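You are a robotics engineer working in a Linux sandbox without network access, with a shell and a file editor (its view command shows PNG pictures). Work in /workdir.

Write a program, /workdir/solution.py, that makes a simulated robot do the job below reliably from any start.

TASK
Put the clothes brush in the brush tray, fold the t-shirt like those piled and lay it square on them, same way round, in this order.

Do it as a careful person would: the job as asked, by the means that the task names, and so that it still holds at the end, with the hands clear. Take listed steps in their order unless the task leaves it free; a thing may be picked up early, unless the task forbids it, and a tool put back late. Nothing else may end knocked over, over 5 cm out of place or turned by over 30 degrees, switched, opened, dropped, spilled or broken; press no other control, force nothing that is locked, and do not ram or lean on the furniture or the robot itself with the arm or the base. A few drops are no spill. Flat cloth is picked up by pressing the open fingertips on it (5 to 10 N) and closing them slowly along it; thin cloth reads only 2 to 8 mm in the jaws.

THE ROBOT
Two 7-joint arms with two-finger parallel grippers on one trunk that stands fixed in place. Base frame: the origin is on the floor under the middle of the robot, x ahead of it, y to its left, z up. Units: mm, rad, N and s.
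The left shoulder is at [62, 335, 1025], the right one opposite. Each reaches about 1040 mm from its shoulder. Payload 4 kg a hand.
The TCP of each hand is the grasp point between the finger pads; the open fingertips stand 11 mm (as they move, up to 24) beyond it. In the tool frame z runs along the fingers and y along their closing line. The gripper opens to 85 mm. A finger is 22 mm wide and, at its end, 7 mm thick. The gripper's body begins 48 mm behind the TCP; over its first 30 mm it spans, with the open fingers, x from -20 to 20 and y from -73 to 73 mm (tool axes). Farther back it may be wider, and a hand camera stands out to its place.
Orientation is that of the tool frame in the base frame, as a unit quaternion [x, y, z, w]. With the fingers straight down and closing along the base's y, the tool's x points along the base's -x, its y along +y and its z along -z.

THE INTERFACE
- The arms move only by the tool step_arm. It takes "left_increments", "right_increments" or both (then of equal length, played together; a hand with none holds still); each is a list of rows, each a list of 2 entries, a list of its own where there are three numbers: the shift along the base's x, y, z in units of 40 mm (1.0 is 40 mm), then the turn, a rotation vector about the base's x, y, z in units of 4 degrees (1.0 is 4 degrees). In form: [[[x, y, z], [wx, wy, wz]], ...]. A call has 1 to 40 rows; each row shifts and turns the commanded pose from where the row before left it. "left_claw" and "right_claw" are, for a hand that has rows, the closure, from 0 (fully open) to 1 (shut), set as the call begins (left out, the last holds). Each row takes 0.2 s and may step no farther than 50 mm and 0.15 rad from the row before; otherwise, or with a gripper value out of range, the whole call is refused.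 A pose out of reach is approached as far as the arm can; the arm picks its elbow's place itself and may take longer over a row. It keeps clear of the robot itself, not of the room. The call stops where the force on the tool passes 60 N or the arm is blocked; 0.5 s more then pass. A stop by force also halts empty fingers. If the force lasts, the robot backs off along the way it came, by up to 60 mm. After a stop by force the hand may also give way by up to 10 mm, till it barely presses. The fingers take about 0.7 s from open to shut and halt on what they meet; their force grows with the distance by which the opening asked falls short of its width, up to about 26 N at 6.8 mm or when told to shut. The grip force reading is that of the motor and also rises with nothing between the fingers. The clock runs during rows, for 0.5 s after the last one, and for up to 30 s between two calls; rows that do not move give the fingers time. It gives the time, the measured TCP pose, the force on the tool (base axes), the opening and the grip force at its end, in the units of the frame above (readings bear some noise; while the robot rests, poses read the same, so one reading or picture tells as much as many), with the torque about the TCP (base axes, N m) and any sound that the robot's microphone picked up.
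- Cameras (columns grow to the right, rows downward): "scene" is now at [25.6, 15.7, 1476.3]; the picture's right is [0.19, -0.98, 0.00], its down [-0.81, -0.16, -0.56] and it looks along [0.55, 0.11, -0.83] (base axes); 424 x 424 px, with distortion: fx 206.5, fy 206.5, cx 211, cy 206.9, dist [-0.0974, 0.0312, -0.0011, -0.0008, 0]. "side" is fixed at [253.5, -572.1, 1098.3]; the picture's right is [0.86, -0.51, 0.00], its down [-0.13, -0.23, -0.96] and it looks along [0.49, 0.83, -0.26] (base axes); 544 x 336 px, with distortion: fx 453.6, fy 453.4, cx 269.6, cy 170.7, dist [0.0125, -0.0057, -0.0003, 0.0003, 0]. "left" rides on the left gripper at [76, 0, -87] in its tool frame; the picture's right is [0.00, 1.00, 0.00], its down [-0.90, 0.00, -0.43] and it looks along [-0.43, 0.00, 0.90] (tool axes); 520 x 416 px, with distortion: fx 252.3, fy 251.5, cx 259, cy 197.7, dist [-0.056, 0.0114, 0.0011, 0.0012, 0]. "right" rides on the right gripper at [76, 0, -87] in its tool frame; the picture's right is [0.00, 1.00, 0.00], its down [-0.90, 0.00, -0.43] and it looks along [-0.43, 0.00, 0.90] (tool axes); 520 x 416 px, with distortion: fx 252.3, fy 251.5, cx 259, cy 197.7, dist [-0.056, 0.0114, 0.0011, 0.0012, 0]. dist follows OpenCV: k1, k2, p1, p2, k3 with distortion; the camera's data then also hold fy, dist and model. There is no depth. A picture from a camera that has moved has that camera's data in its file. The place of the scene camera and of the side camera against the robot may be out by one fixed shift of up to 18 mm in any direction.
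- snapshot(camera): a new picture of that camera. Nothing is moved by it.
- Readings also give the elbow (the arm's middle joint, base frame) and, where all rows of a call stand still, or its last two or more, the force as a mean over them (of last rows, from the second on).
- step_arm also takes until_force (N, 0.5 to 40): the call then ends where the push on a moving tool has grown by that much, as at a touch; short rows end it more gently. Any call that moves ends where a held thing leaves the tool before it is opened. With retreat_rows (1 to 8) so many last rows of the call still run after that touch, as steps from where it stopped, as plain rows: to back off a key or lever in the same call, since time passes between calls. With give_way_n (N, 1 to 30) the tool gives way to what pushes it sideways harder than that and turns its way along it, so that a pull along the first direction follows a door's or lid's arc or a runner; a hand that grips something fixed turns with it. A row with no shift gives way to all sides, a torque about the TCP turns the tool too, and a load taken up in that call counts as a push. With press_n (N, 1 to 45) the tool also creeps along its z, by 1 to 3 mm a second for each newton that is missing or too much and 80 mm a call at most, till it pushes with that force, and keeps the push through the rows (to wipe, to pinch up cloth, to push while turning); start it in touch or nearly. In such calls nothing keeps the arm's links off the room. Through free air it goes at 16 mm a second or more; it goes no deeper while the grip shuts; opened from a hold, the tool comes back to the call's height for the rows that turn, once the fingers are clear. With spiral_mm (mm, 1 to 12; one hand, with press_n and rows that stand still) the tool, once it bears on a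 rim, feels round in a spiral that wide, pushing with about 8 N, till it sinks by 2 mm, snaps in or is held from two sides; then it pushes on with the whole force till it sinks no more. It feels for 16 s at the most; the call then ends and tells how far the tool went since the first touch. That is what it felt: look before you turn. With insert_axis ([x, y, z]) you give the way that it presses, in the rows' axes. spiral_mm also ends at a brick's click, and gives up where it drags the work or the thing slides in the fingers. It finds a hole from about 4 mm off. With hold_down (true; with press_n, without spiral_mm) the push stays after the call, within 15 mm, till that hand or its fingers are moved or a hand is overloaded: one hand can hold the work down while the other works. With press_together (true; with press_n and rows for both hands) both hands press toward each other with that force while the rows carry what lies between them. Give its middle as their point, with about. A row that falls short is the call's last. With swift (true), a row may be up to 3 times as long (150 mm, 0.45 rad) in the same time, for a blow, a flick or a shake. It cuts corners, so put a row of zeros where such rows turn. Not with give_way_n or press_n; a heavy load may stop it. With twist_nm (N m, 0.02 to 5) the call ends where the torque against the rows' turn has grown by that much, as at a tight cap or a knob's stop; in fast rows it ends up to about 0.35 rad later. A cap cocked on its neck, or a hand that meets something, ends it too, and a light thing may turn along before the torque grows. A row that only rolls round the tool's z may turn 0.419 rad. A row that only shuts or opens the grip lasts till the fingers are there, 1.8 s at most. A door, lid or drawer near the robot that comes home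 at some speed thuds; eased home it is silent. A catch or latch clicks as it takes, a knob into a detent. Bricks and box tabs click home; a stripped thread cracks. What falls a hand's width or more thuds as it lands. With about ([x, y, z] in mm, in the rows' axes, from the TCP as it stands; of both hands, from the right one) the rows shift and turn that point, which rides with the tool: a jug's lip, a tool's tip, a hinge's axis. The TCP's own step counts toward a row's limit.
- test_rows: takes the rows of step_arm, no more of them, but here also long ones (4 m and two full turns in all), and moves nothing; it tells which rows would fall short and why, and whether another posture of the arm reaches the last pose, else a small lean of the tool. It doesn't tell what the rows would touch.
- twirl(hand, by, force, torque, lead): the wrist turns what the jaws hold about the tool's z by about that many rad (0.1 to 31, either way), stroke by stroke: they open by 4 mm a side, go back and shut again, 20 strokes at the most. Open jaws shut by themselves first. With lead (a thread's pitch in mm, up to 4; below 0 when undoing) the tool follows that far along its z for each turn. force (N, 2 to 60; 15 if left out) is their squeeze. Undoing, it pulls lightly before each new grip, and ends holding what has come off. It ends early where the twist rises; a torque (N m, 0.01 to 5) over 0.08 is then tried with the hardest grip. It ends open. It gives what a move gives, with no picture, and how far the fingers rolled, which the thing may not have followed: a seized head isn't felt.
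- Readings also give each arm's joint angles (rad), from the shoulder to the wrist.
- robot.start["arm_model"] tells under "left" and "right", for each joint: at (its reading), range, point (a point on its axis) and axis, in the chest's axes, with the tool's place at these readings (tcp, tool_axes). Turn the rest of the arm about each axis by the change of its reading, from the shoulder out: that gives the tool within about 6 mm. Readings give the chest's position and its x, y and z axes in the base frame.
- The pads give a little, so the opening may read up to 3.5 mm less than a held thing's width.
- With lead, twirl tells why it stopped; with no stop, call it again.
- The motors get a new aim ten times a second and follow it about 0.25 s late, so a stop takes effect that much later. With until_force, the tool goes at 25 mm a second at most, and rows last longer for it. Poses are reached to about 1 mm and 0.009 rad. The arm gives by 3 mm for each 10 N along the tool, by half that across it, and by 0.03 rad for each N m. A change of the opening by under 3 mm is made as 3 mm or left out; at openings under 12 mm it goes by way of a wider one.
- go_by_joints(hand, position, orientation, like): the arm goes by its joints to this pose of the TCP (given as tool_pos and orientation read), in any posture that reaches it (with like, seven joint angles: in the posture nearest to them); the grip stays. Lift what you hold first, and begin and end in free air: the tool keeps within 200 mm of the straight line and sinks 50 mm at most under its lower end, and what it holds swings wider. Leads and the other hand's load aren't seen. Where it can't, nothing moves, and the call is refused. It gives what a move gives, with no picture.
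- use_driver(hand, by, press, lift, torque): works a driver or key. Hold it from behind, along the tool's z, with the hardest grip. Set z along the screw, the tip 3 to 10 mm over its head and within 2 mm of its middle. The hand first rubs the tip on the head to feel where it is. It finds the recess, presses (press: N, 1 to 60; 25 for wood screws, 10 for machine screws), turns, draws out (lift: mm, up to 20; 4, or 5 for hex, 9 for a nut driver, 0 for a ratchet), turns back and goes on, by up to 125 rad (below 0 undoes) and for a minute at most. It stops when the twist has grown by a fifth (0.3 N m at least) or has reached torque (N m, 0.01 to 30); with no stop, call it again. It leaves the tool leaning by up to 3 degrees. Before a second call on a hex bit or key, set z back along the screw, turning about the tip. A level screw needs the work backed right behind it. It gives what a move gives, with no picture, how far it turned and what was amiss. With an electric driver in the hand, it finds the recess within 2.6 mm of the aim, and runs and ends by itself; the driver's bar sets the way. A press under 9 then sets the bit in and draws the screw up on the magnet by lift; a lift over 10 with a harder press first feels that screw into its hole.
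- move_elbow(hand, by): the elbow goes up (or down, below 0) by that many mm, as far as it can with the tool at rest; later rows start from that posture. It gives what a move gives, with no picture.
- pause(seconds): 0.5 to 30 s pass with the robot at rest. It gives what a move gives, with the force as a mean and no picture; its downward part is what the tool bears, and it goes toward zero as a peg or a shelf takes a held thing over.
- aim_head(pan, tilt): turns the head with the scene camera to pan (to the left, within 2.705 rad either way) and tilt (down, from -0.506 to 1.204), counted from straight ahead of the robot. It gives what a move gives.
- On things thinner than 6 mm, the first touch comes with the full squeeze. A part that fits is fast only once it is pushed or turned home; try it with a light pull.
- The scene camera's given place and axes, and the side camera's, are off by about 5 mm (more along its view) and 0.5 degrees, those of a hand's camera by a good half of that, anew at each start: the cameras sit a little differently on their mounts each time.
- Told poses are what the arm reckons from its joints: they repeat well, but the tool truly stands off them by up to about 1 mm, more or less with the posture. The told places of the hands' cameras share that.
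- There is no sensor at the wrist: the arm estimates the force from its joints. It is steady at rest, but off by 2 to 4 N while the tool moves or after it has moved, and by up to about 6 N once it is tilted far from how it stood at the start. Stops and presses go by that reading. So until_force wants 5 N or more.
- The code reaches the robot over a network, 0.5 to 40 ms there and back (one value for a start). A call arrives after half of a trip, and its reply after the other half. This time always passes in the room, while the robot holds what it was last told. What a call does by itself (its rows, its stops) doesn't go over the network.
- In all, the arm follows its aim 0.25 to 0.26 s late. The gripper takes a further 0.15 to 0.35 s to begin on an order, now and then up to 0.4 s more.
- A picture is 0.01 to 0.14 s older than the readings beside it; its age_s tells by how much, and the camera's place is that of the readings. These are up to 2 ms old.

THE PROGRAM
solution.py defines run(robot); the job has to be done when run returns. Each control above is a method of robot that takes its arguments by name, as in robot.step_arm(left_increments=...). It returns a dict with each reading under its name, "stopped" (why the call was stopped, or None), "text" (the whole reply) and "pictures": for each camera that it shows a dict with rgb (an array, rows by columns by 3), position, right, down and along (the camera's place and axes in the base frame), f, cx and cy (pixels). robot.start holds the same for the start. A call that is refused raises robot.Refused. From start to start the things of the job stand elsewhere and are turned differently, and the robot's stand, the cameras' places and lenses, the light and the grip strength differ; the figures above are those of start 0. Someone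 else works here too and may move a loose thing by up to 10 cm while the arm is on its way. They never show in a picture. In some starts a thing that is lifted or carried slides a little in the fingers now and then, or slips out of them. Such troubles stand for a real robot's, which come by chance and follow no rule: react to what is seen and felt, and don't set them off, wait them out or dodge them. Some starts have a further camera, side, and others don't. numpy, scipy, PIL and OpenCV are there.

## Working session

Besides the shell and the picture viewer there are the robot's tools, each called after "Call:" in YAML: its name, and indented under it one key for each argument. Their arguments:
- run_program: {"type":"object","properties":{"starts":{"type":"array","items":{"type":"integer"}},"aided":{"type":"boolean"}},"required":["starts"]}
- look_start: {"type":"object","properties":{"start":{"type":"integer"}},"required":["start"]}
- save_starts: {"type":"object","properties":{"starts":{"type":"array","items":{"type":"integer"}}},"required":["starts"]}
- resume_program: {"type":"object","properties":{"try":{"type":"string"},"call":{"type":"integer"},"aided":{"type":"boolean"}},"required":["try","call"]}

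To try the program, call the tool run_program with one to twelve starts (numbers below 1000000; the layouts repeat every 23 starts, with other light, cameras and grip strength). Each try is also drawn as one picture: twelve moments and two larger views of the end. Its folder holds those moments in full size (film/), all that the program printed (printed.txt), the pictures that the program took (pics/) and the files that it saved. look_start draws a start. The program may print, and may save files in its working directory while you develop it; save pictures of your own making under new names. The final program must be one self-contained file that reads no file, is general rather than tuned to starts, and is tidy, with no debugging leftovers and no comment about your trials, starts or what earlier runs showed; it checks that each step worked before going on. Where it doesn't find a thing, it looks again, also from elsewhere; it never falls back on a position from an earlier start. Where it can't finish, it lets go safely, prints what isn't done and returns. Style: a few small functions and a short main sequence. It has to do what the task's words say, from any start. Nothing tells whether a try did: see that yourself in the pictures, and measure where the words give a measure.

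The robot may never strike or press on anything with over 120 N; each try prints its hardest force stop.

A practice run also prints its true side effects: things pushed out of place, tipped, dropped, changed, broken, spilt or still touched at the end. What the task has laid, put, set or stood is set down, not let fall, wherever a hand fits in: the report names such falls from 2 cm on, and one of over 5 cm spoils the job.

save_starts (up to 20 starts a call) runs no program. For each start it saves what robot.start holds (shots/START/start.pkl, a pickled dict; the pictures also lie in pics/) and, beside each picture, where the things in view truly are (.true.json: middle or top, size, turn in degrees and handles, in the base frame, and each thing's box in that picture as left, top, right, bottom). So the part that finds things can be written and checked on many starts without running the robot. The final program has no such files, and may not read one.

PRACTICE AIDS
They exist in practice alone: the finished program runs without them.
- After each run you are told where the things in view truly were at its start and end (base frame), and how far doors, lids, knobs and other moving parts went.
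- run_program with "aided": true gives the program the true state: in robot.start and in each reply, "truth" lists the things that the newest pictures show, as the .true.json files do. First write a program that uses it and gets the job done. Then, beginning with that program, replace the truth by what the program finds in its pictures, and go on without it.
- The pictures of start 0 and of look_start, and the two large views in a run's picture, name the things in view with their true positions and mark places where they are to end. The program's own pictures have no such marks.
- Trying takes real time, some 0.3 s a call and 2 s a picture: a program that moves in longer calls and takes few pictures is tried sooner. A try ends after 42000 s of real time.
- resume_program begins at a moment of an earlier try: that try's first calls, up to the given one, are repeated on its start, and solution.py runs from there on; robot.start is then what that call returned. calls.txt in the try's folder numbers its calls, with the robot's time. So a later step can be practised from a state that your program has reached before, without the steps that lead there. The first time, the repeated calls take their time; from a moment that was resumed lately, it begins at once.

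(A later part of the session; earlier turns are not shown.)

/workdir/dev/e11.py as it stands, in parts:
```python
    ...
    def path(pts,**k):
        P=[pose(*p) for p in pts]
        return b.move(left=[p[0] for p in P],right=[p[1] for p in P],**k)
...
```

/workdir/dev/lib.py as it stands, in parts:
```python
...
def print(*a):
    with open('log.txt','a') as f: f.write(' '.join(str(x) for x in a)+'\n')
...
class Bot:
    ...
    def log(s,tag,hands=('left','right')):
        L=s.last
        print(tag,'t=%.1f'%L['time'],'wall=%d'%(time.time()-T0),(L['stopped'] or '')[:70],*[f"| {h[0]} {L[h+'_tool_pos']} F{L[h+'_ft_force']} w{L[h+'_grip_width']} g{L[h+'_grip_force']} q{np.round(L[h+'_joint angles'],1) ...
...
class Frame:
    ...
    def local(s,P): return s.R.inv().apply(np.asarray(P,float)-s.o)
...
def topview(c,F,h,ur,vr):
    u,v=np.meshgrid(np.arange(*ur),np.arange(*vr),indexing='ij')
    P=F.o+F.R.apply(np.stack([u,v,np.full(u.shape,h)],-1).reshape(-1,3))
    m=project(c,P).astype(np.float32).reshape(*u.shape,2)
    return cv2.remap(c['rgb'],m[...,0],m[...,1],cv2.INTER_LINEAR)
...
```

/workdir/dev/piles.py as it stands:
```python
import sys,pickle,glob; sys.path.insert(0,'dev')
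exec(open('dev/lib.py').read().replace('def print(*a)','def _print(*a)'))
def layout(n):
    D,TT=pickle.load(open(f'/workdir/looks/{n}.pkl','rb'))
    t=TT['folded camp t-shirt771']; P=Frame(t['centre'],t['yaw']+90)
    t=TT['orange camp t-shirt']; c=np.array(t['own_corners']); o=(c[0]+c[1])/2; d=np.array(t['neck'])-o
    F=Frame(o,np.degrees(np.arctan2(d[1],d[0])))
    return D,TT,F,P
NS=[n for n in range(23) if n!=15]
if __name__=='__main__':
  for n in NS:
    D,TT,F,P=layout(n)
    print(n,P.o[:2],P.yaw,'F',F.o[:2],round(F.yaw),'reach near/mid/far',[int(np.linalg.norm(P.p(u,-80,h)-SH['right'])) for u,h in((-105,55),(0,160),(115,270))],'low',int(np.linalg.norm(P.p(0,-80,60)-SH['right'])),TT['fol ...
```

View /workdir/pics/f.png

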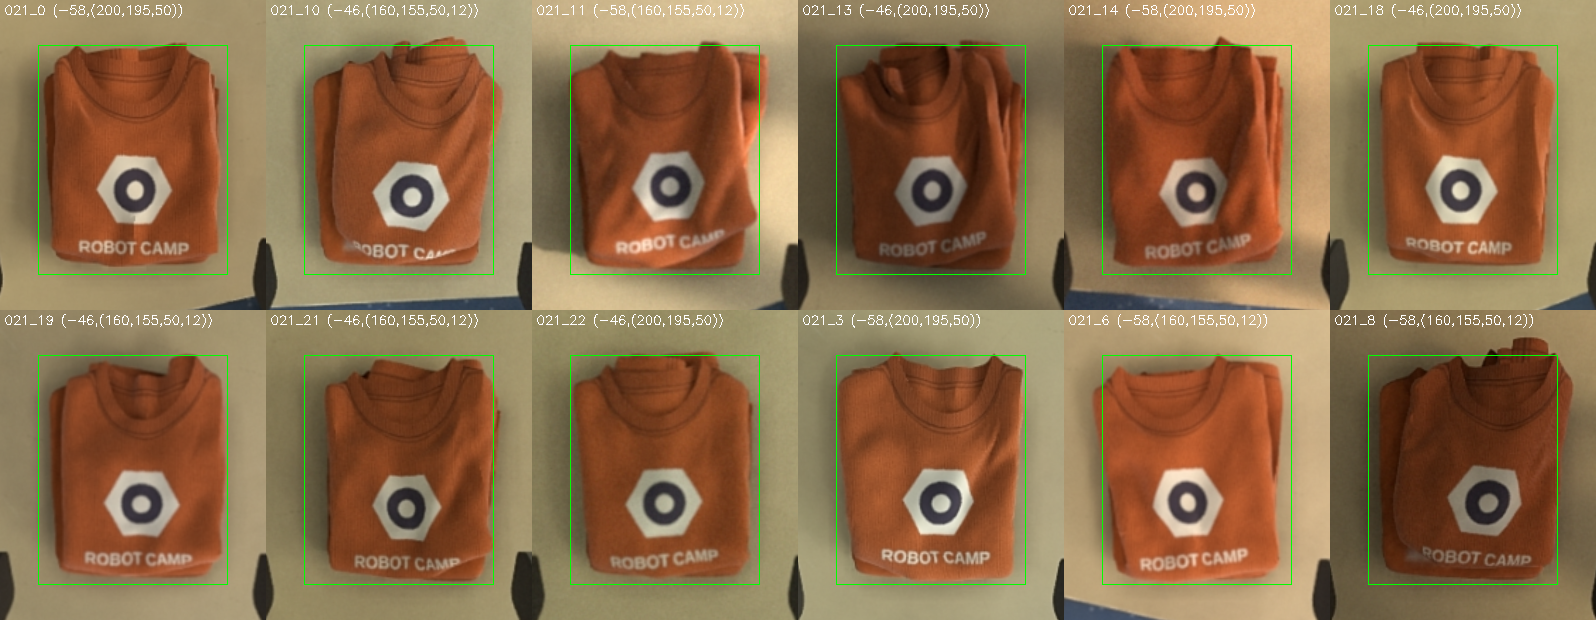

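```bash
cd /workdir; cat > /tmp/m.py <<'E'
import sys; sys.path.insert(0,'dev')
from piles import *
key=sys.argv[1]; ims=[]
for n in NS:
    D,TT,F,P=layout(n)
    im=D[key]['rgb'][...,::-1].copy(); im=cv2.resize(im,(325,260),interpolation=cv2.INTER_AREA); cv2.putText(im,str(n),(4,14),0,0.5,(0,255,255),1); ims.append(im)
while len(ims)%6: ims.append(ims[0]*0)
cv2.imwrite(f'pics/m_{key}.png',np.vstack([np.hstack(ims[i:i+6]) for i in range(0,len(ims),6)]))
E
for k in left0 right0 scene0 tray brush pile pile2 shirt; do python3 /tmp/m.py $k; done; cat dev/look.py; python3 dev/piles.py
```

```text
def run(robot):
    b=Bot(robot); F=shirt_frame(b); D={}; TT={}
    def keep(name,cam):
        r=robot.snapshot(camera=cam); D[name]=r['pictures'][cam]
        for t in r['truth']: TT[t['name']+(str(round(t['centre'][2])) if t['name'].startswith('folded') else '')]=t
    roll_round(b)
    b.move(left=(np.array([470,520,1130.]),down(0,40,180)),right=(np.array([470,-200,1130.]),down(0,40,180)),step=48)
    keep('left0','left'); keep('right0','right')
    robot.aim_head(pan=0.3,tilt=0.85); keep('scene0','scene')
    t=max([t for t in TT.values() if t['name'].startswith('folded')],key=lambda t:t['centre'][2]); P=Frame(t['centre'],t['yaw']+90)
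    B=Frame(TT['clothes brush']['centre'],TT['clothes brush']['yaw']); t=TT['brush tray']; T=Frame(t.get('top',t.get('centre')),t['yaw'])
    b.move(left=P.tip(-42,0,170,25),right=T.tip(-42,0,130,25),step=48)
    keep('pile','left'); keep('tray','right')
    b.move(left=P.tip(-42,0,260,25),right=B.tip(-42,0,120,25),step=48)
    keep('brush','right'); keep('pile2','left')
    b.move(left=F.tip(120,0,300,33),right=(np.array([470,-300,1000.]),down(0,40,180)),step=48)
    keep('shirt','left')
    pickle.dump((D,TT),open('look.pkl','wb'))
0 [538. 631.] 0.0 F [478.  240.5] 13 reach near/mid/far [987, 1013, 1065] low 1030 [189.0, 229.0, 21.0]
1 [612. 612.] 4.0 F [514.  182.5] 4 reach near/mid/far [997, 1037, 1102] low 1054 [189.0, 229.0, 21.0]
2 [645. 635.] 17.0 F [519.5 249.5] 2 reach near/mid/far [1026, 1087, 1171] low 1103 [189.0, 229.0, 21.0]
3 [650. 598.] 27.0 F [527.5 159. ] 9 reach near/mid/far [998, 1071, 1167] low 1087 [189.0, 229.0, 21.0]
4 [627. 575.] 13.0 F [503.  154.5] 11 reach near/mid/far [968, 1023, 1104] low 1040 [189.0, 229.0, 21.0]
5 [656. 536.] 11.0 F [515. 126.] 8 reach near/mid/far [951, 1007, 1088] low 1024 [189.0, 229.0, 21.0]
6 [555. 557.] 27.0 F [509.5 177. ] 13 reach near/mid/far [916, 984, 1077] low 1002 [189.0, 229.0, 21.0]
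7 [679. 577.] 4.0 F [529.5 203.5] 2 reach near/mid/far [1000, 1046, 1117] low 1063 [189.0, 229.0, 21.0]
8 [676. 617.] -9.0 F [502.5 186. ] 5 reach near/mid/far [1044, 1067, 1114] low 1083 [189.0, 229.0, 21.0]
9 [637. 567.] -9.0 F [506. 179.] 4 reach near/mid/far [983, 1004, 1051] low 1021 [189.0, 229.0, 21.0]
10 [563. 695.] 7.0 F [503. 311.] 10 reach near/mid/far [1047, 1086, 1149] low 1102 [189.0, 229.0, 21.0]
11 [630. 507.] -13.0 F [520.5 116.5] 7 reach near/mid/far [934, 949, 991] low 967 [189.0, 229.0, 21.0]
12 [648. 581.] -3.0 F [519. 157.] 8 reach near/mid/far [994, 1026, 1083] low 1043 [189.0, 229.0, 21.0]
13 [691. 628.] -8.0 F [504.5 185.5] 6 reach near/mid/far [1060, 1085, 1135] low 1101 [189.0, 229.0, 21.0]
14 [658. 522.] 4.0 F [528.5 143.5] -1 reach near/mid/far [944, 990, 1062] low 1008 [189.0, 229.0, 21.0]
16 [627. 537.] -1.0 F [525. 169.] 3 reach near/mid/far [945, 980, 1041] low 997 [189.0, 229.0, 21.0]
17 [687. 576.] -15.0 F [507. 170.] 4 reach near/mid/far [1023, 1037, 1076] low 1053 [189.0, 229.0, 21.0]
18 [690. 614.] -21.0 F [535.5 202.5] 0 reach near/mid/far [1065, 1067, 1092] low 1083 [189.0, 229.0, 21.0]
19 [682. 546.] 32.0 F [515.  116.5] 8 reach near/mid/far [977, 1056, 1158] low 1072 [189.0, 229.0, 21.0]
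20 [636. 602.] 9.0 F [500.5 200.5] 8 reach near/mid/far [997, 1046, 1121] low 1063 [189.0, 229.0, 21.0]
21 [704. 580.] 8.0 F [517. 136.] 9 reach near/mid/far [1014, 1068, 1146] low 1084 [189.0, 229.0, 21.0]
22 [591. 711.] 11.0 F [493. 249.] 13 reach near/mid/far [1070, 1117, 1187] low 1132 [189.0, 229.0, 21.0]
```

View /workdir/pics/m_right0.png

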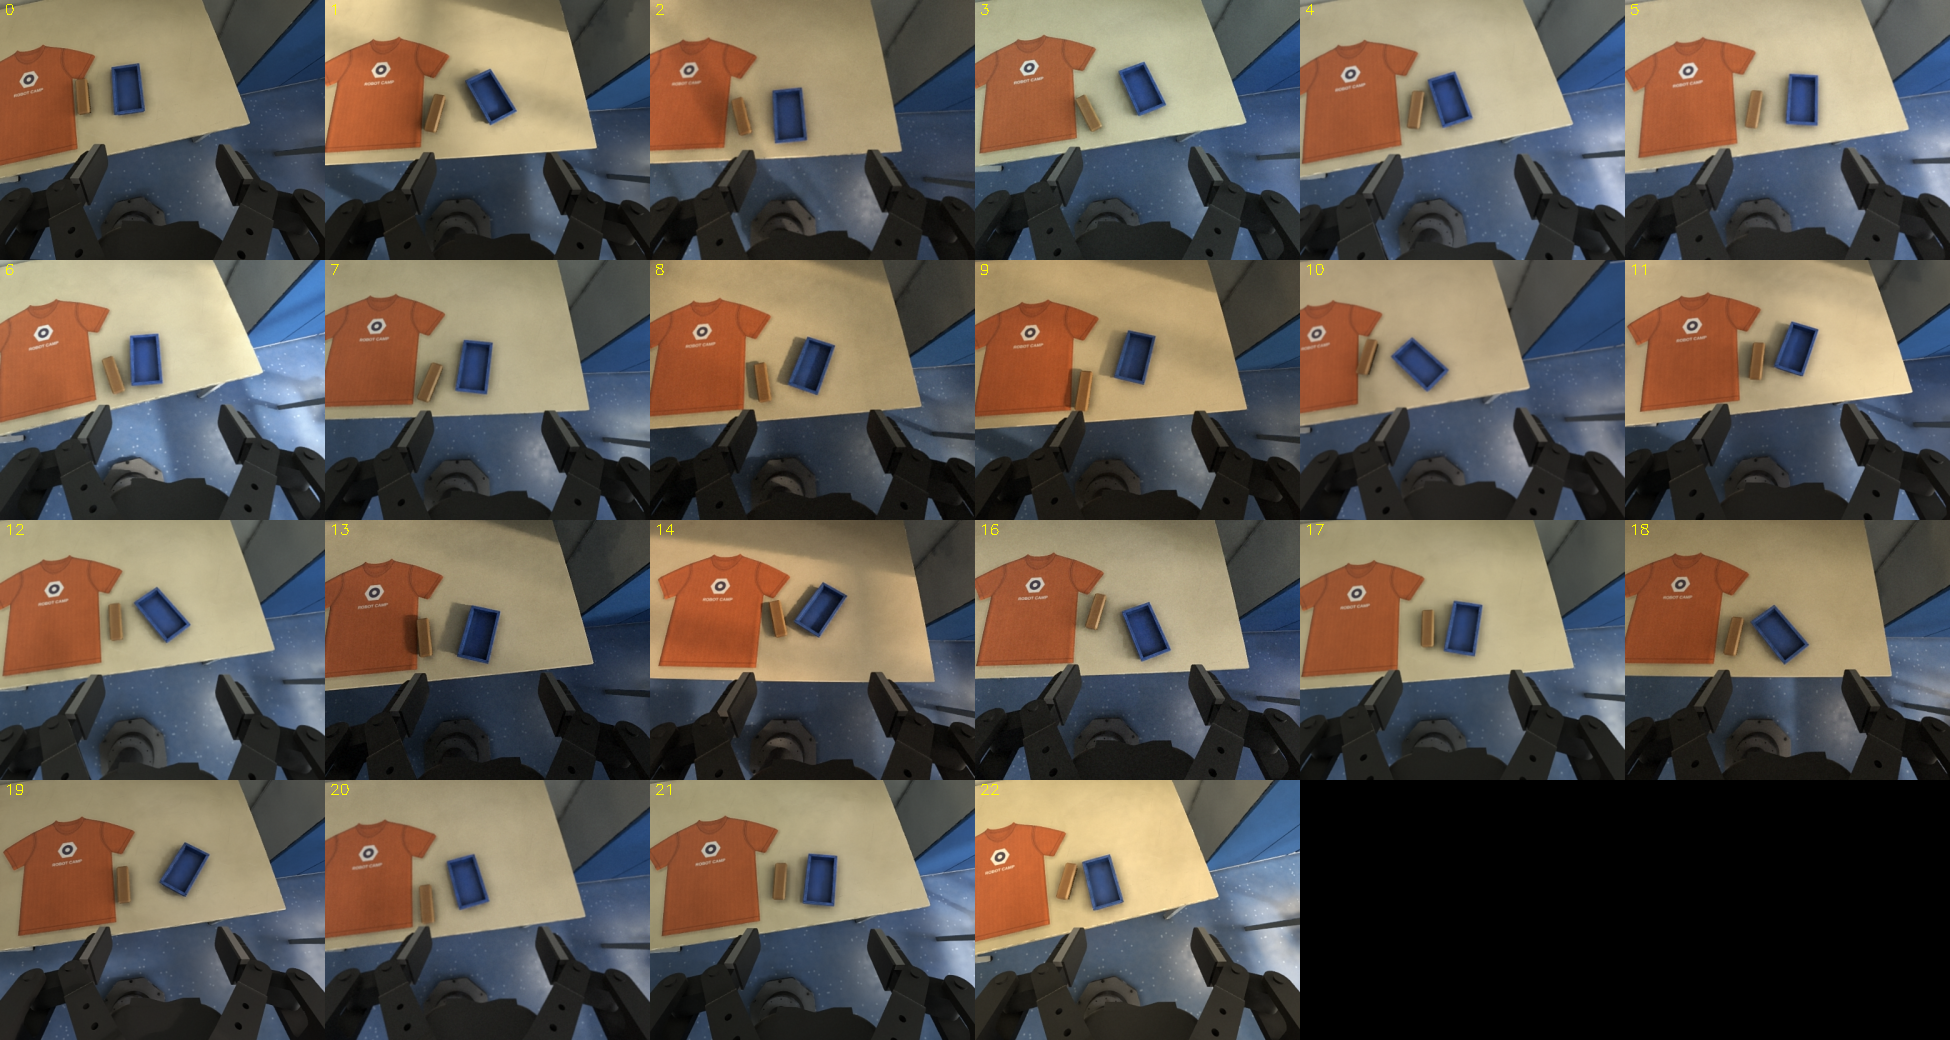

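View /workdir/pics/m_left0.png

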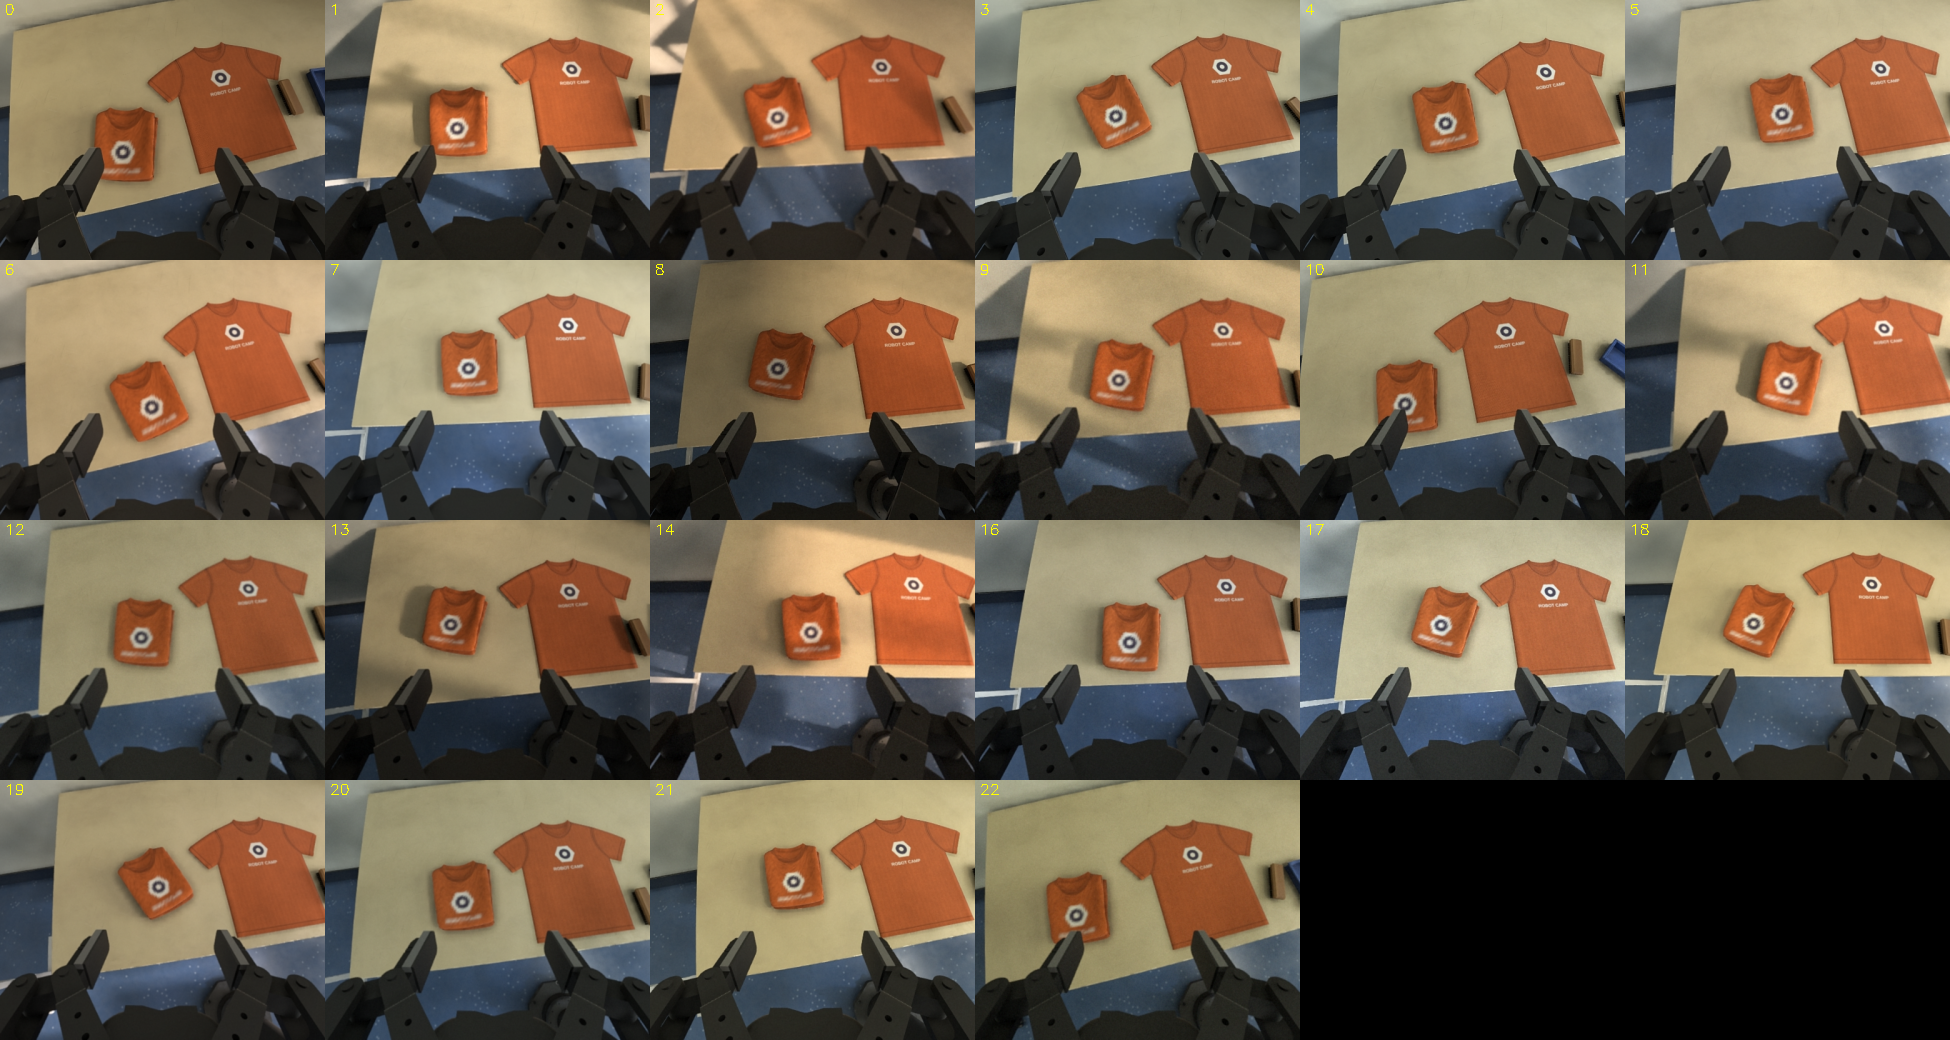

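View /workdir/pics/m_brush.png

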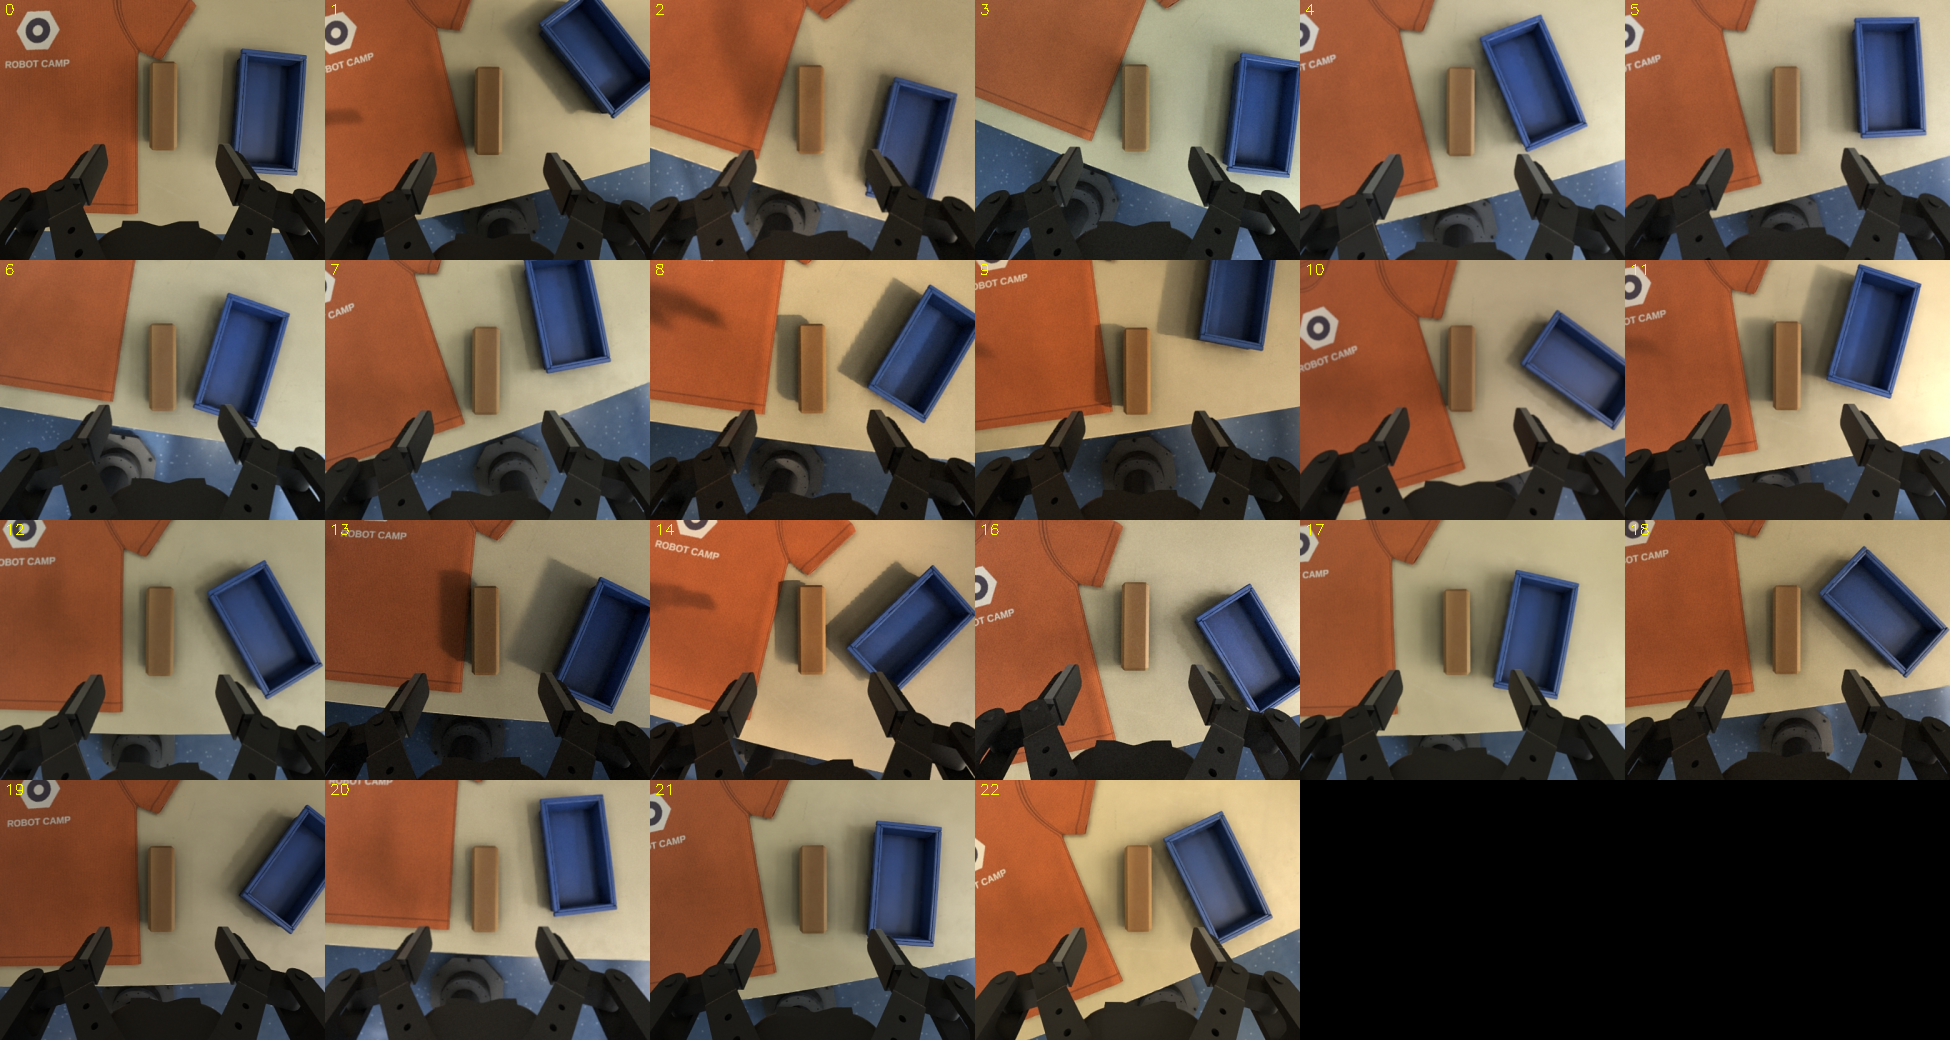

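View /workdir/pics/m_pile2.png

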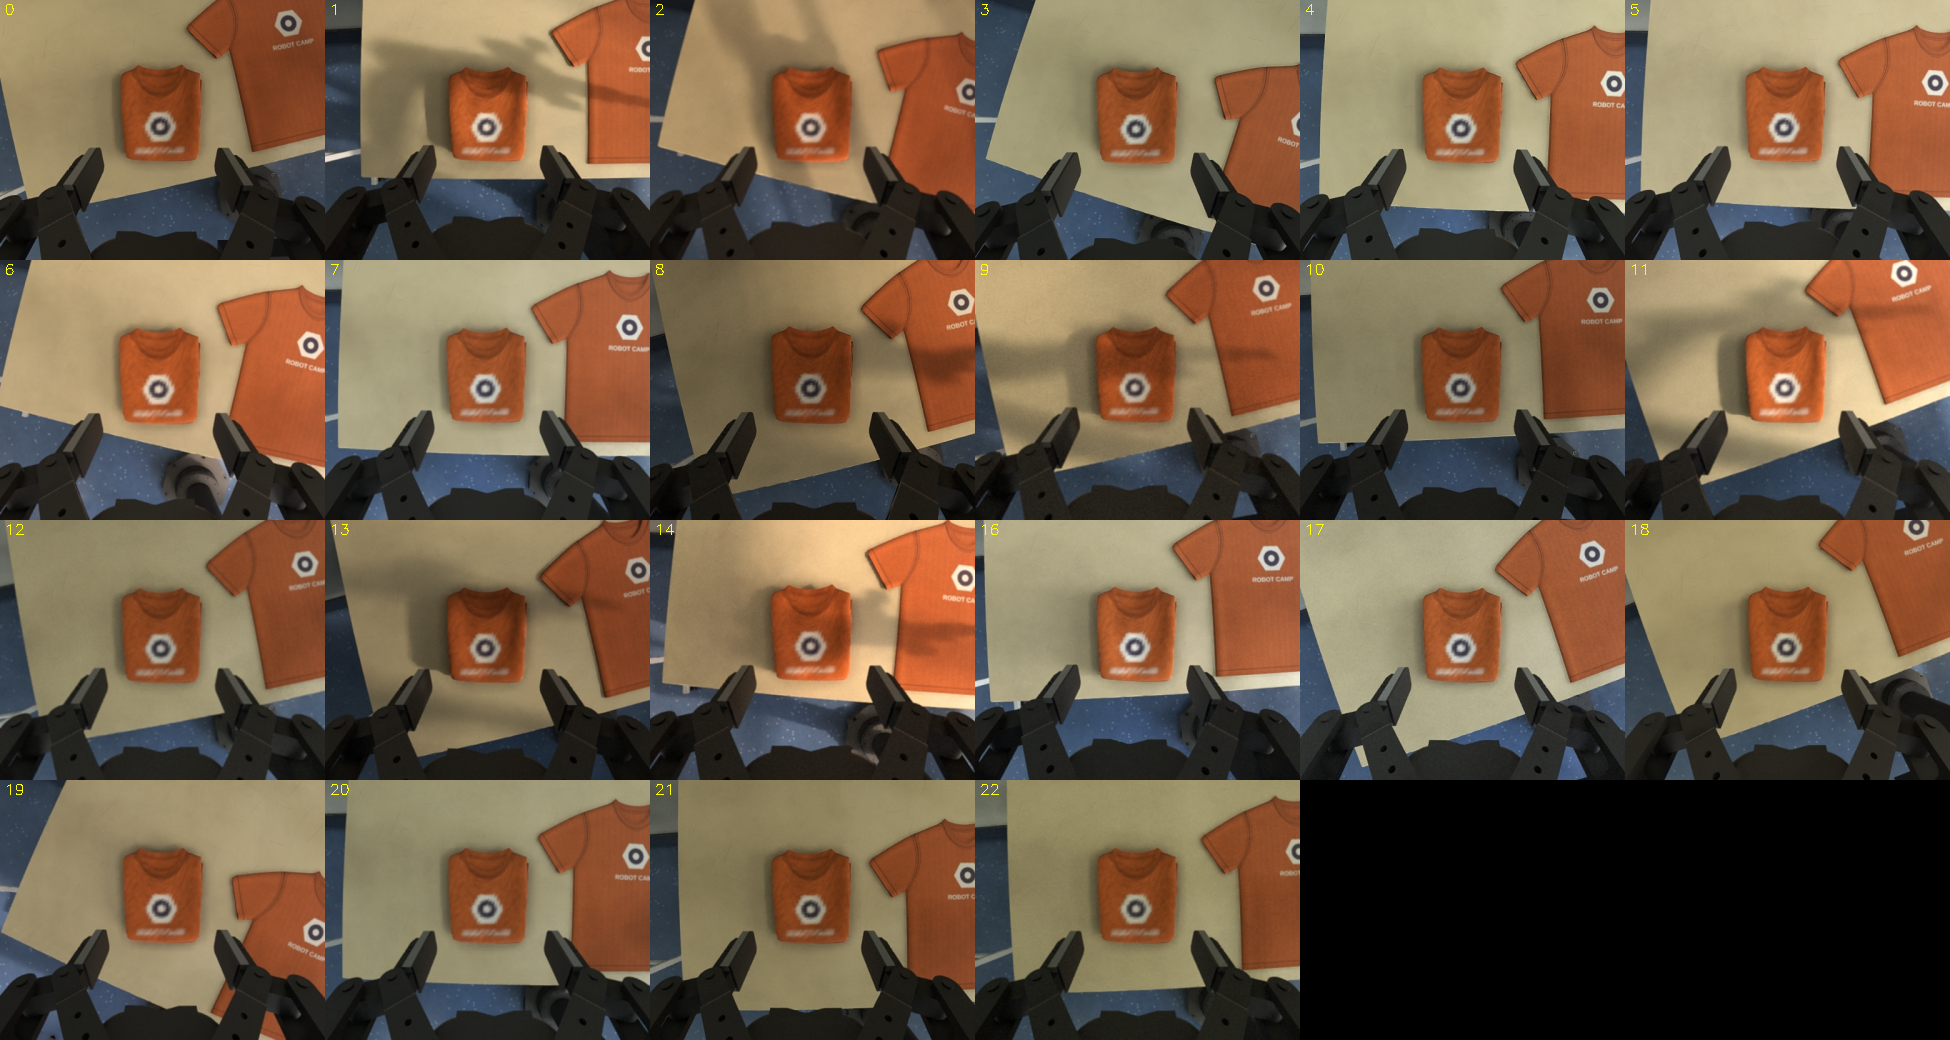

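```bash
cd /workdir; cat > /tmp/c.py <<'E'
import sys; sys.path.insert(0,'dev')
from piles import *
def chroma(im):
    l=np.log(cv2.GaussianBlur(im.astype(np.float32),(0,0),1)+4); return np.stack([l[...,0]-l[...,1],l[...,1]-l[...,2],l[...,1]],-1)
for n in NS:
    D,TT,F,P=layout(n)
    B=Frame(TT['clothes brush']['centre'],TT['clothes brush']['yaw']); t=TT['brush tray']; T=Frame(t.get('top',t.get('centre')),t['yaw'])
    for key in ('right0','brush'):
        c=D[key]; ch=chroma(c['rgb']).reshape(-1,3)
        m=(abs(ch[:,0]-0.08)<0.22)&(ch[:,1]>0.08)&(ch[:,2]>np.log(70)); t=np.median(ch[m],0)
        s=lambda G,h,ur,vr: (np.percentile((chroma(topview(c,G,h,ur,vr))-t).reshape(-1,3),[5,50,95],axis=0).T*100).round().astype(int)[:2].tolist()
        print(n,key[:2],(t*100).round().astype(int),'brush',s(B,28,(-58,58),(-15,15)),'shirt',s(F,2,(100,220),(-150,-100)),'tray',s(T,10,(-40,40),(-30,30))[0], 'table',(np.percentile(ch[m]-t,[2,98],axis=0).T*100).round().astype(int)[:2].tolist())
E
python3 /tmp/c.py; python3 - <<'E'
import sys; sys.path.insert(0,'/workdir/dev')
import os; os.chdir('/workdir')
from piles import *
for n in NS:
    D,TT,F,P=layout(n)
    B=TT['clothes brush']; T=TT['brush tray']
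    print(n,B['centre'],B['yaw'],F.local(B['centre']).round(),T.get('top',T.get('centre')),T['yaw'],F.local(T.get('top',T.get('centre'))).round(), F.local(P.o).round(), round(P.yaw-F.yaw), P.local(TT['folded camp t-shirt750']['centre']).round() if 'folded camp t-shirt750' in TT else '', TT.get('folded camp t-shirt750',{}).get('yaw',0)+90-P.yaw)
E
```

```text
0 ri [  8  27 503] brush [[14, 24, 26], [14, 23, 27]] shirt [[54, 56, 57], [28, 31, 33]] tray [-45, -41, -37] table [[-9, 8], [-18, 4]]
0 br [  8  27 504] brush [[21, 23, 25], [19, 21, 24]] shirt [[41, 57, 58], [19, 35, 37]] tray [-35, -29, -23] table [[-4, 20], [-15, 19]]
1 ri [ 10  27 519] brush [[17, 23, 25], [19, 23, 27]] shirt [[54, 55, 56], [30, 32, 35]] tray [-51, -46, -38] table [[-9, 8], [-17, 3]]
1 br [  9  27 499] brush [[20, 23, 25], [21, 23, 28]] shirt [[56, 57, 58], [33, 35, 38]] tray [-46, -40, -34] table [[-4, 14], [-14, 9]]
2 ri [ 10  28 502] brush [[22, 25, 27], [20, 24, 28]] shirt [[54, 56, 58], [27, 30, 34]] tray [-44, -39, -33] table [[-11, 5], [-19, 3]]
2 br [ 11  27 507] brush [[22, 24, 26], [18, 21, 24]] shirt [[55, 56, 58], [31, 33, 36]] tray [-36, -29, -23] table [[-3, 7], [-15, 4]]
3 ri [  0  19 522] brush [[20, 23, 25], [19, 22, 27]] shirt [[52, 54, 56], [28, 30, 33]] tray [-47, -40, -35] table [[-2, 21], [-5, 12]]
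3 br [  0  18 516] brush [[19, 22, 24], [18, 21, 24]] shirt [[54, 55, 57], [29, 32, 35]] tray [-44, -38, -31] table [[-2, 23], [-7, 22]]
4 ri [  5  19 519] brush [[17, 23, 25], [15, 21, 24]] shirt [[53, 54, 56], [29, 31, 33]] tray [-44, -39, -33] table [[-2, 18], [-6, 10]]
4 br [  5  18 521] brush [[18, 23, 24], [15, 20, 22]] shirt [[54, 55, 56], [32, 33, 35]] tray [-41, -35, -30] table [[-2, 23], [-5, 22]]
5 ri [  7  20 525] brush [[19, 23, 25], [19, 21, 24]] shirt [[52, 54, 55], [29, 31, 33]] tray [-43, -38, -32] table [[-2, 14], [-6, 6]]
5 br [  6  19 518] brush [[19, 23, 25], [18, 21, 23]] shirt [[54, 55, 56], [31, 33, 35]] tray [-38, -32, -27] table [[-3, 22], [-7, 21]]
6 ri [  4  19 531] brush [[20, 24, 25], [20, 22, 24]] shirt [[52, 53, 54], [28, 30, 32]] tray [-44, -39, -32] table [[-2, 20], [-6, 12]]
6 br [  4  18 516] brush [[20, 23, 24], [18, 20, 23]] shirt [[53, 54, 56], [29, 32, 34]] tray [-40, -34, -29] table [[-2, 23], [-6, 21]]
7 ri [  5  22 509] brush [[18, 23, 25], [16, 22, 24]] shirt [[54, 55, 57], [28, 30, 32]] tray [-46, -41, -34] table [[-2, 17], [-8, 9]]
7 br [  5  21 515] brush [[20, 22, 24], [17, 19, 21]] shirt [[55, 56, 57], [29, 31, 33]] tray [-41, -36, -30] table [[-3, 23], [-10, 20]]
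8 ri [ 13  32 503] brush [[22, 27, 30], [21, 28, 33]] shirt [[54, 56, 58], [30, 34, 38]] tray [-52, -45, -39] table [[-7, 4], [-17, 3]]
8 br [ 14  31 517] brush [[22, 26, 27], [22, 26, 29]] shirt [[54, 56, 57], [31, 34, 37]] tray [-49, -42, -35] table [[-4, 4], [-10, 4]]
9 ri [ 15  33 508] brush [[20, 26, 28], [20, 27, 34]] shirt [[54, 56, 58], [31, 34, 38]] tray [-49, -43, -37] table [[-10, 4], [-19, 3]]
9 br [ 14  32 511] brush [[21, 26, 27], [22, 26, 29]] shirt [[55, 56, 58], [33, 36, 39]] tray [-48, -42, -37] table [[-3, 7], [-11, 5]]
10 ri [ 11  23 510] brush [[6, 24, 36], [6, 22, 26]] shirt [[53, 54, 55], [27, 29, 31]] tray [-45, -40, -36] table [[-7, 6], [-14, 3]]
10 br [ 11  23 507] brush [[20, 23, 24], [19, 20, 22]] shirt [[56, 57, 58], [33, 35, 37]] tray [-27, -22, -18] table [[-4, 13], [-13, 6]]
11 ri [ 11  24 514] brush [[18, 24, 26], [19, 25, 28]] shirt [[54, 55, 56], [31, 33, 35]] tray [-50, -44, -37] table [[-10, 7], [-15, 3]]
11 br [ 10  23 520] brush [[22, 24, 26], [21, 23, 25]] shirt [[56, 57, 58], [33, 34, 36]] tray [-44, -37, -31] table [[-10, 12], [-12, 6]]
12 ri [  5  22 518] brush [[20, 23, 25], [19, 21, 24]] shirt [[54, 55, 56], [29, 30, 32]] tray [-45, -39, -34] table [[-2, 18], [-7, 9]]
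12 br [  5  22 505] brush [[21, 23, 24], [18, 20, 22]] shirt [[56, 56, 57], [32, 34, 35]] tray [-36, -31, -24] table [[-2, 23], [-8, 21]]
13 ri [  8  24 498] brush [[19, 25, 27], [19, 25, 31]] shirt [[51, 56, 59], [26, 32, 38]] tray [-55, -47, -37] table [[-6, 7], [-13, 3]]
13 br [  8  24 490] brush [[21, 25, 27], [21, 25, 29]] shirt [[54, 57, 59], [31, 35, 42]] tray [-49, -40, -33] table [[-4, 17], [-8, 9]]
14 ri [ 14  29 501] brush [[23, 29, 31], [26, 30, 36]] shirt [[56, 57, 59], [33, 36, 39]] tray [-51, -45, -38] table [[-6, 5], [-17, 4]]
14 br [ 15  29 514] brush [[23, 27, 29], [25, 28, 31]] shirt [[56, 57, 58], [34, 37, 39]] tray [-47, -42, -36] table [[-5, 6], [-11, 5]]
16 ri [  7  21 509] brush [[14, 25, 28], [10, 24, 29]] shirt [[53, 55, 58], [28, 32, 36]] tray [-48, -41, -34] table [[-3, 11], [-9, 5]]
16 br [  7  21 521] brush [[16, 24, 26], [11, 23, 26]] shirt [[-4, 56, 58], [-12, 33, 36]] tray [-29, -23, -19] table [[-3, 20], [-7, 20]]
17 ri [  6  25 509] brush [[14, 24, 25], [15, 23, 26]] shirt [[54, 55, 56], [31, 33, 34]] tray [-45, -39, -33] table [[-10, 11], [-16, 5]]
17 br [  6  24 517] brush [[9, 23, 25], [10, 21, 24]] shirt [[55, 56, 56], [32, 33, 35]] tray [-46, -34, -28] table [[-3, 21], [-8, 21]]
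18 ri [ 12  30 494] brush [[20, 24, 27], [19, 24, 28]] shirt [[54, 56, 58], [29, 33, 37]] tray [-47, -41, -36] table [[-11, 6], [-21, 4]]
18 br [ 12  29 508] brush [[20, 24, 25], [19, 22, 24]] shirt [[55, 57, 58], [32, 35, 38]] tray [-36, -30, -23] table [[-4, 10], [-17, 6]]
19 ri [  8  24 500] brush [[20, 24, 25], [18, 21, 24]] shirt [[55, 56, 57], [30, 31, 33]] tray [-44, -39, -35] table [[-2, 10], [-8, 3]]
19 br [  8  23 493] brush [[20, 23, 24], [19, 20, 22]] shirt [[57, 58, 58], [34, 35, 37]] tray [-40, -34, -28] table [[-2, 20], [-9, 19]]
20 ri [  7  22 506] brush [[21, 24, 25], [20, 22, 25]] shirt [[54, 55, 57], [28, 30, 33]] tray [-44, -39, -33] table [[-2, 11], [-6, 5]]
20 br [  7  21 515] brush [[20, 23, 24], [18, 20, 22]] shirt [[55, 56, 57], [30, 32, 34]] tray [-42, -35, -30] table [[-2, 22], [-8, 20]]
21 ri [  6  24 508] brush [[17, 23, 24], [18, 21, 24]] shirt [[54, 55, 56], [29, 31, 33]] tray [-43, -39, -34] table [[-7, 16], [-15, 7]]
21 br [  6  23 504] brush [[20, 22, 23], [17, 20, 26]] shirt [[55, 56, 57], [32, 33, 35]] tray [-35, -29, -24] table [[-3, 23], [-12, 20]]
22 ri [ 12  32 530] brush [[17, 24, 25], [18, 23, 26]] shirt [[52, 53, 55], [28, 30, 32]] tray [-43, -38, -34] table [[-11, 4], [-21, 4]]
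22 br [ 12  32 524] brush [[20, 23, 24], [18, 20, 24]] shirt [[24, 56, 57], [5, 34, 36]] tray [-32, -26, -21] table [[-5, 10], [-19, 7]]
0 [692.0, 77.0, 754.0] 13.0 [ 172. -207.   14.] [717.0, -78.0, 754.0] 9.0 [ 162. -364.   14.] [145. 367.   0.] -13 [ -1. -11.  10.] -2.0
1 [637.0, -26.0, 754.0] -10.0 [ 108. -217.   14.] [696.0, -207.0, 754.0] 29.0 [ 154. -401.   14.] [128. 422.   0.] 0 [ -2. -10.  10.] -3.0
2 [629.0, 30.0, 754.0] 20.0 [ 100. -224.   14.] [631.0, -128.0, 754.0] 6.0 [  95. -382.   14.] [142. 380.   0.] 15 [ 2. -3. 10.] -3.0
3 [636.0, -42.0, 754.0] 30.0 [  75. -216.   14.] [724.0, -218.0, 754.0] 23.0 [ 134. -403.   14.] [191. 414.   0.] 18 [-0. -4. 10.] -2.0
4 [651.0, -50.0, 754.0] -3.0 [ 105. -229.   14.] [688.0, -160.0, 754.0] 19.0 [ 120. -344.   14.] [203. 388.   0.] 2 [-2. -9. 10.] -3.0
5 [650.0, -92.0, 754.0] -6.0 [ 103. -235.   14.] [682.0, -252.0, 754.0] -4.0 [ 112. -398.   14.] [197. 386.   0.] 3 [-1. -8. 10.] -3.0
6 [628.0, -39.0, 754.0] 22.0 [  65. -238.   14.] [683.0, -145.0, 754.0] 5.0 [  94. -354.   14.] [133. 359.   0.] 14 [ 1. -3. 10.] -3.0
7 [606.0, -19.0, 754.0] -17.0 [  68. -225.   14.] [659.0, -162.0, 754.0] -6.0 [ 116. -370.   14.] [164. 368.   0.] 2 [-2. -8. 10.] -3.0
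8 [602.0, -40.0, 754.0] 12.0 [  80. -233.   14.] [659.0, -199.0, 754.0] -20.0 [ 124. -397.   14.] [209. 415.   0.] -14 [-2. -9. 10.] -3.0
9 [579.0, -31.0, 754.0] -4.0 [  58. -215.   14.] [696.0, -195.0, 754.0] -14.0 [ 163. -387.   14.] [158. 378.   0.] -13 [ -1. -10.  10.] -2.0
10 [693.0, 130.0, 754.0] -8.0 [ 157. -210.   14.] [665.0, -57.0, 754.0] 47.0 [  99. -390.   14.] [123. 369.   0.] -3 [ -1. -11.  10.] -3.0
11 [670.0, -102.0, 754.0] -3.0 [ 123. -234.   14.] [715.0, -234.0, 754.0] -19.0 [ 152. -371.   14.] [154. 375.   0.] -20 [-3. -7. 10.] -2.0
12 [677.0, -49.0, 754.0] 8.0 [ 128. -226.   14.] [701.0, -202.0, 754.0] 38.0 [ 131. -381.   14.] [186. 402.   0.] -11 [ -1. -13.  10.] -2.0
13 [623.0, 0.0, 754.0] 11.0 [ 100. -196.   14.] [634.0, -180.0, 754.0] -13.0 [  93. -376.   14.] [229. 422.   0.] -14 [-3. -9. 10.] -3.0
14 [688.0, -88.0, 754.0] 13.0 [ 163. -229.   14.] [720.0, -232.0, 754.0] -34.0 [ 197. -373.   14.] [124. 380.   0.] 5 [ 2. -5. 10.] -2.0
16 [708.0, -63.0, 754.0] -11.0 [ 172. -240.   14.] [637.0, -230.0, 754.0] 21.0 [  94. -404.   14.] [119. 363.   0.] -4 [ -1. -12.  10.] -3.0
17 [655.0, -91.0, 754.0] 2.0 [ 129. -271.   14.] [654.0, -212.0, 754.0] -10.0 [ 119. -392.   14.] [209. 392.   0.] -19 [-3. -7. 10.] -3.0
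18 [625.0, -28.0, 754.0] -8.0 [  89. -231.   14.] [631.0, -175.0, 754.0] 39.0 [  95. -378.   14.] [155. 411.   0.] -21 [-4. -5. 10.] -3.0
19 [664.0, -68.0, 754.0] 7.0 [ 121. -204.   14.] [720.0, -276.0, 754.0] -30.0 [ 146. -418.   14.] [227. 401.   0.] 24 [-2. -8. 10.] -3.0
20 [597.0, -10.0, 754.0] 10.0 [  68. -221.   14.] [675.0, -140.0, 754.0] 17.0 [ 128. -361.   14.] [187. 380.   0.] 1 [-1. -8. 10.] -3.0
21 [676.0, -89.0, 754.0] -1.0 [ 120. -248.   14.] [682.0, -225.0, 754.0] -5.0 [ 104. -383.   14.] [257. 407.   0.] -1 [ -1. -10.  10.] -2.0
22 [677.0, 38.0, 754.0] -9.0 [ 130. -248.   14.] [673.0, -84.0, 754.0] 17.0 [  98. -366.   14.] [203. 427.   0.] -2 [ -1. -12.  10.] -3.0
```

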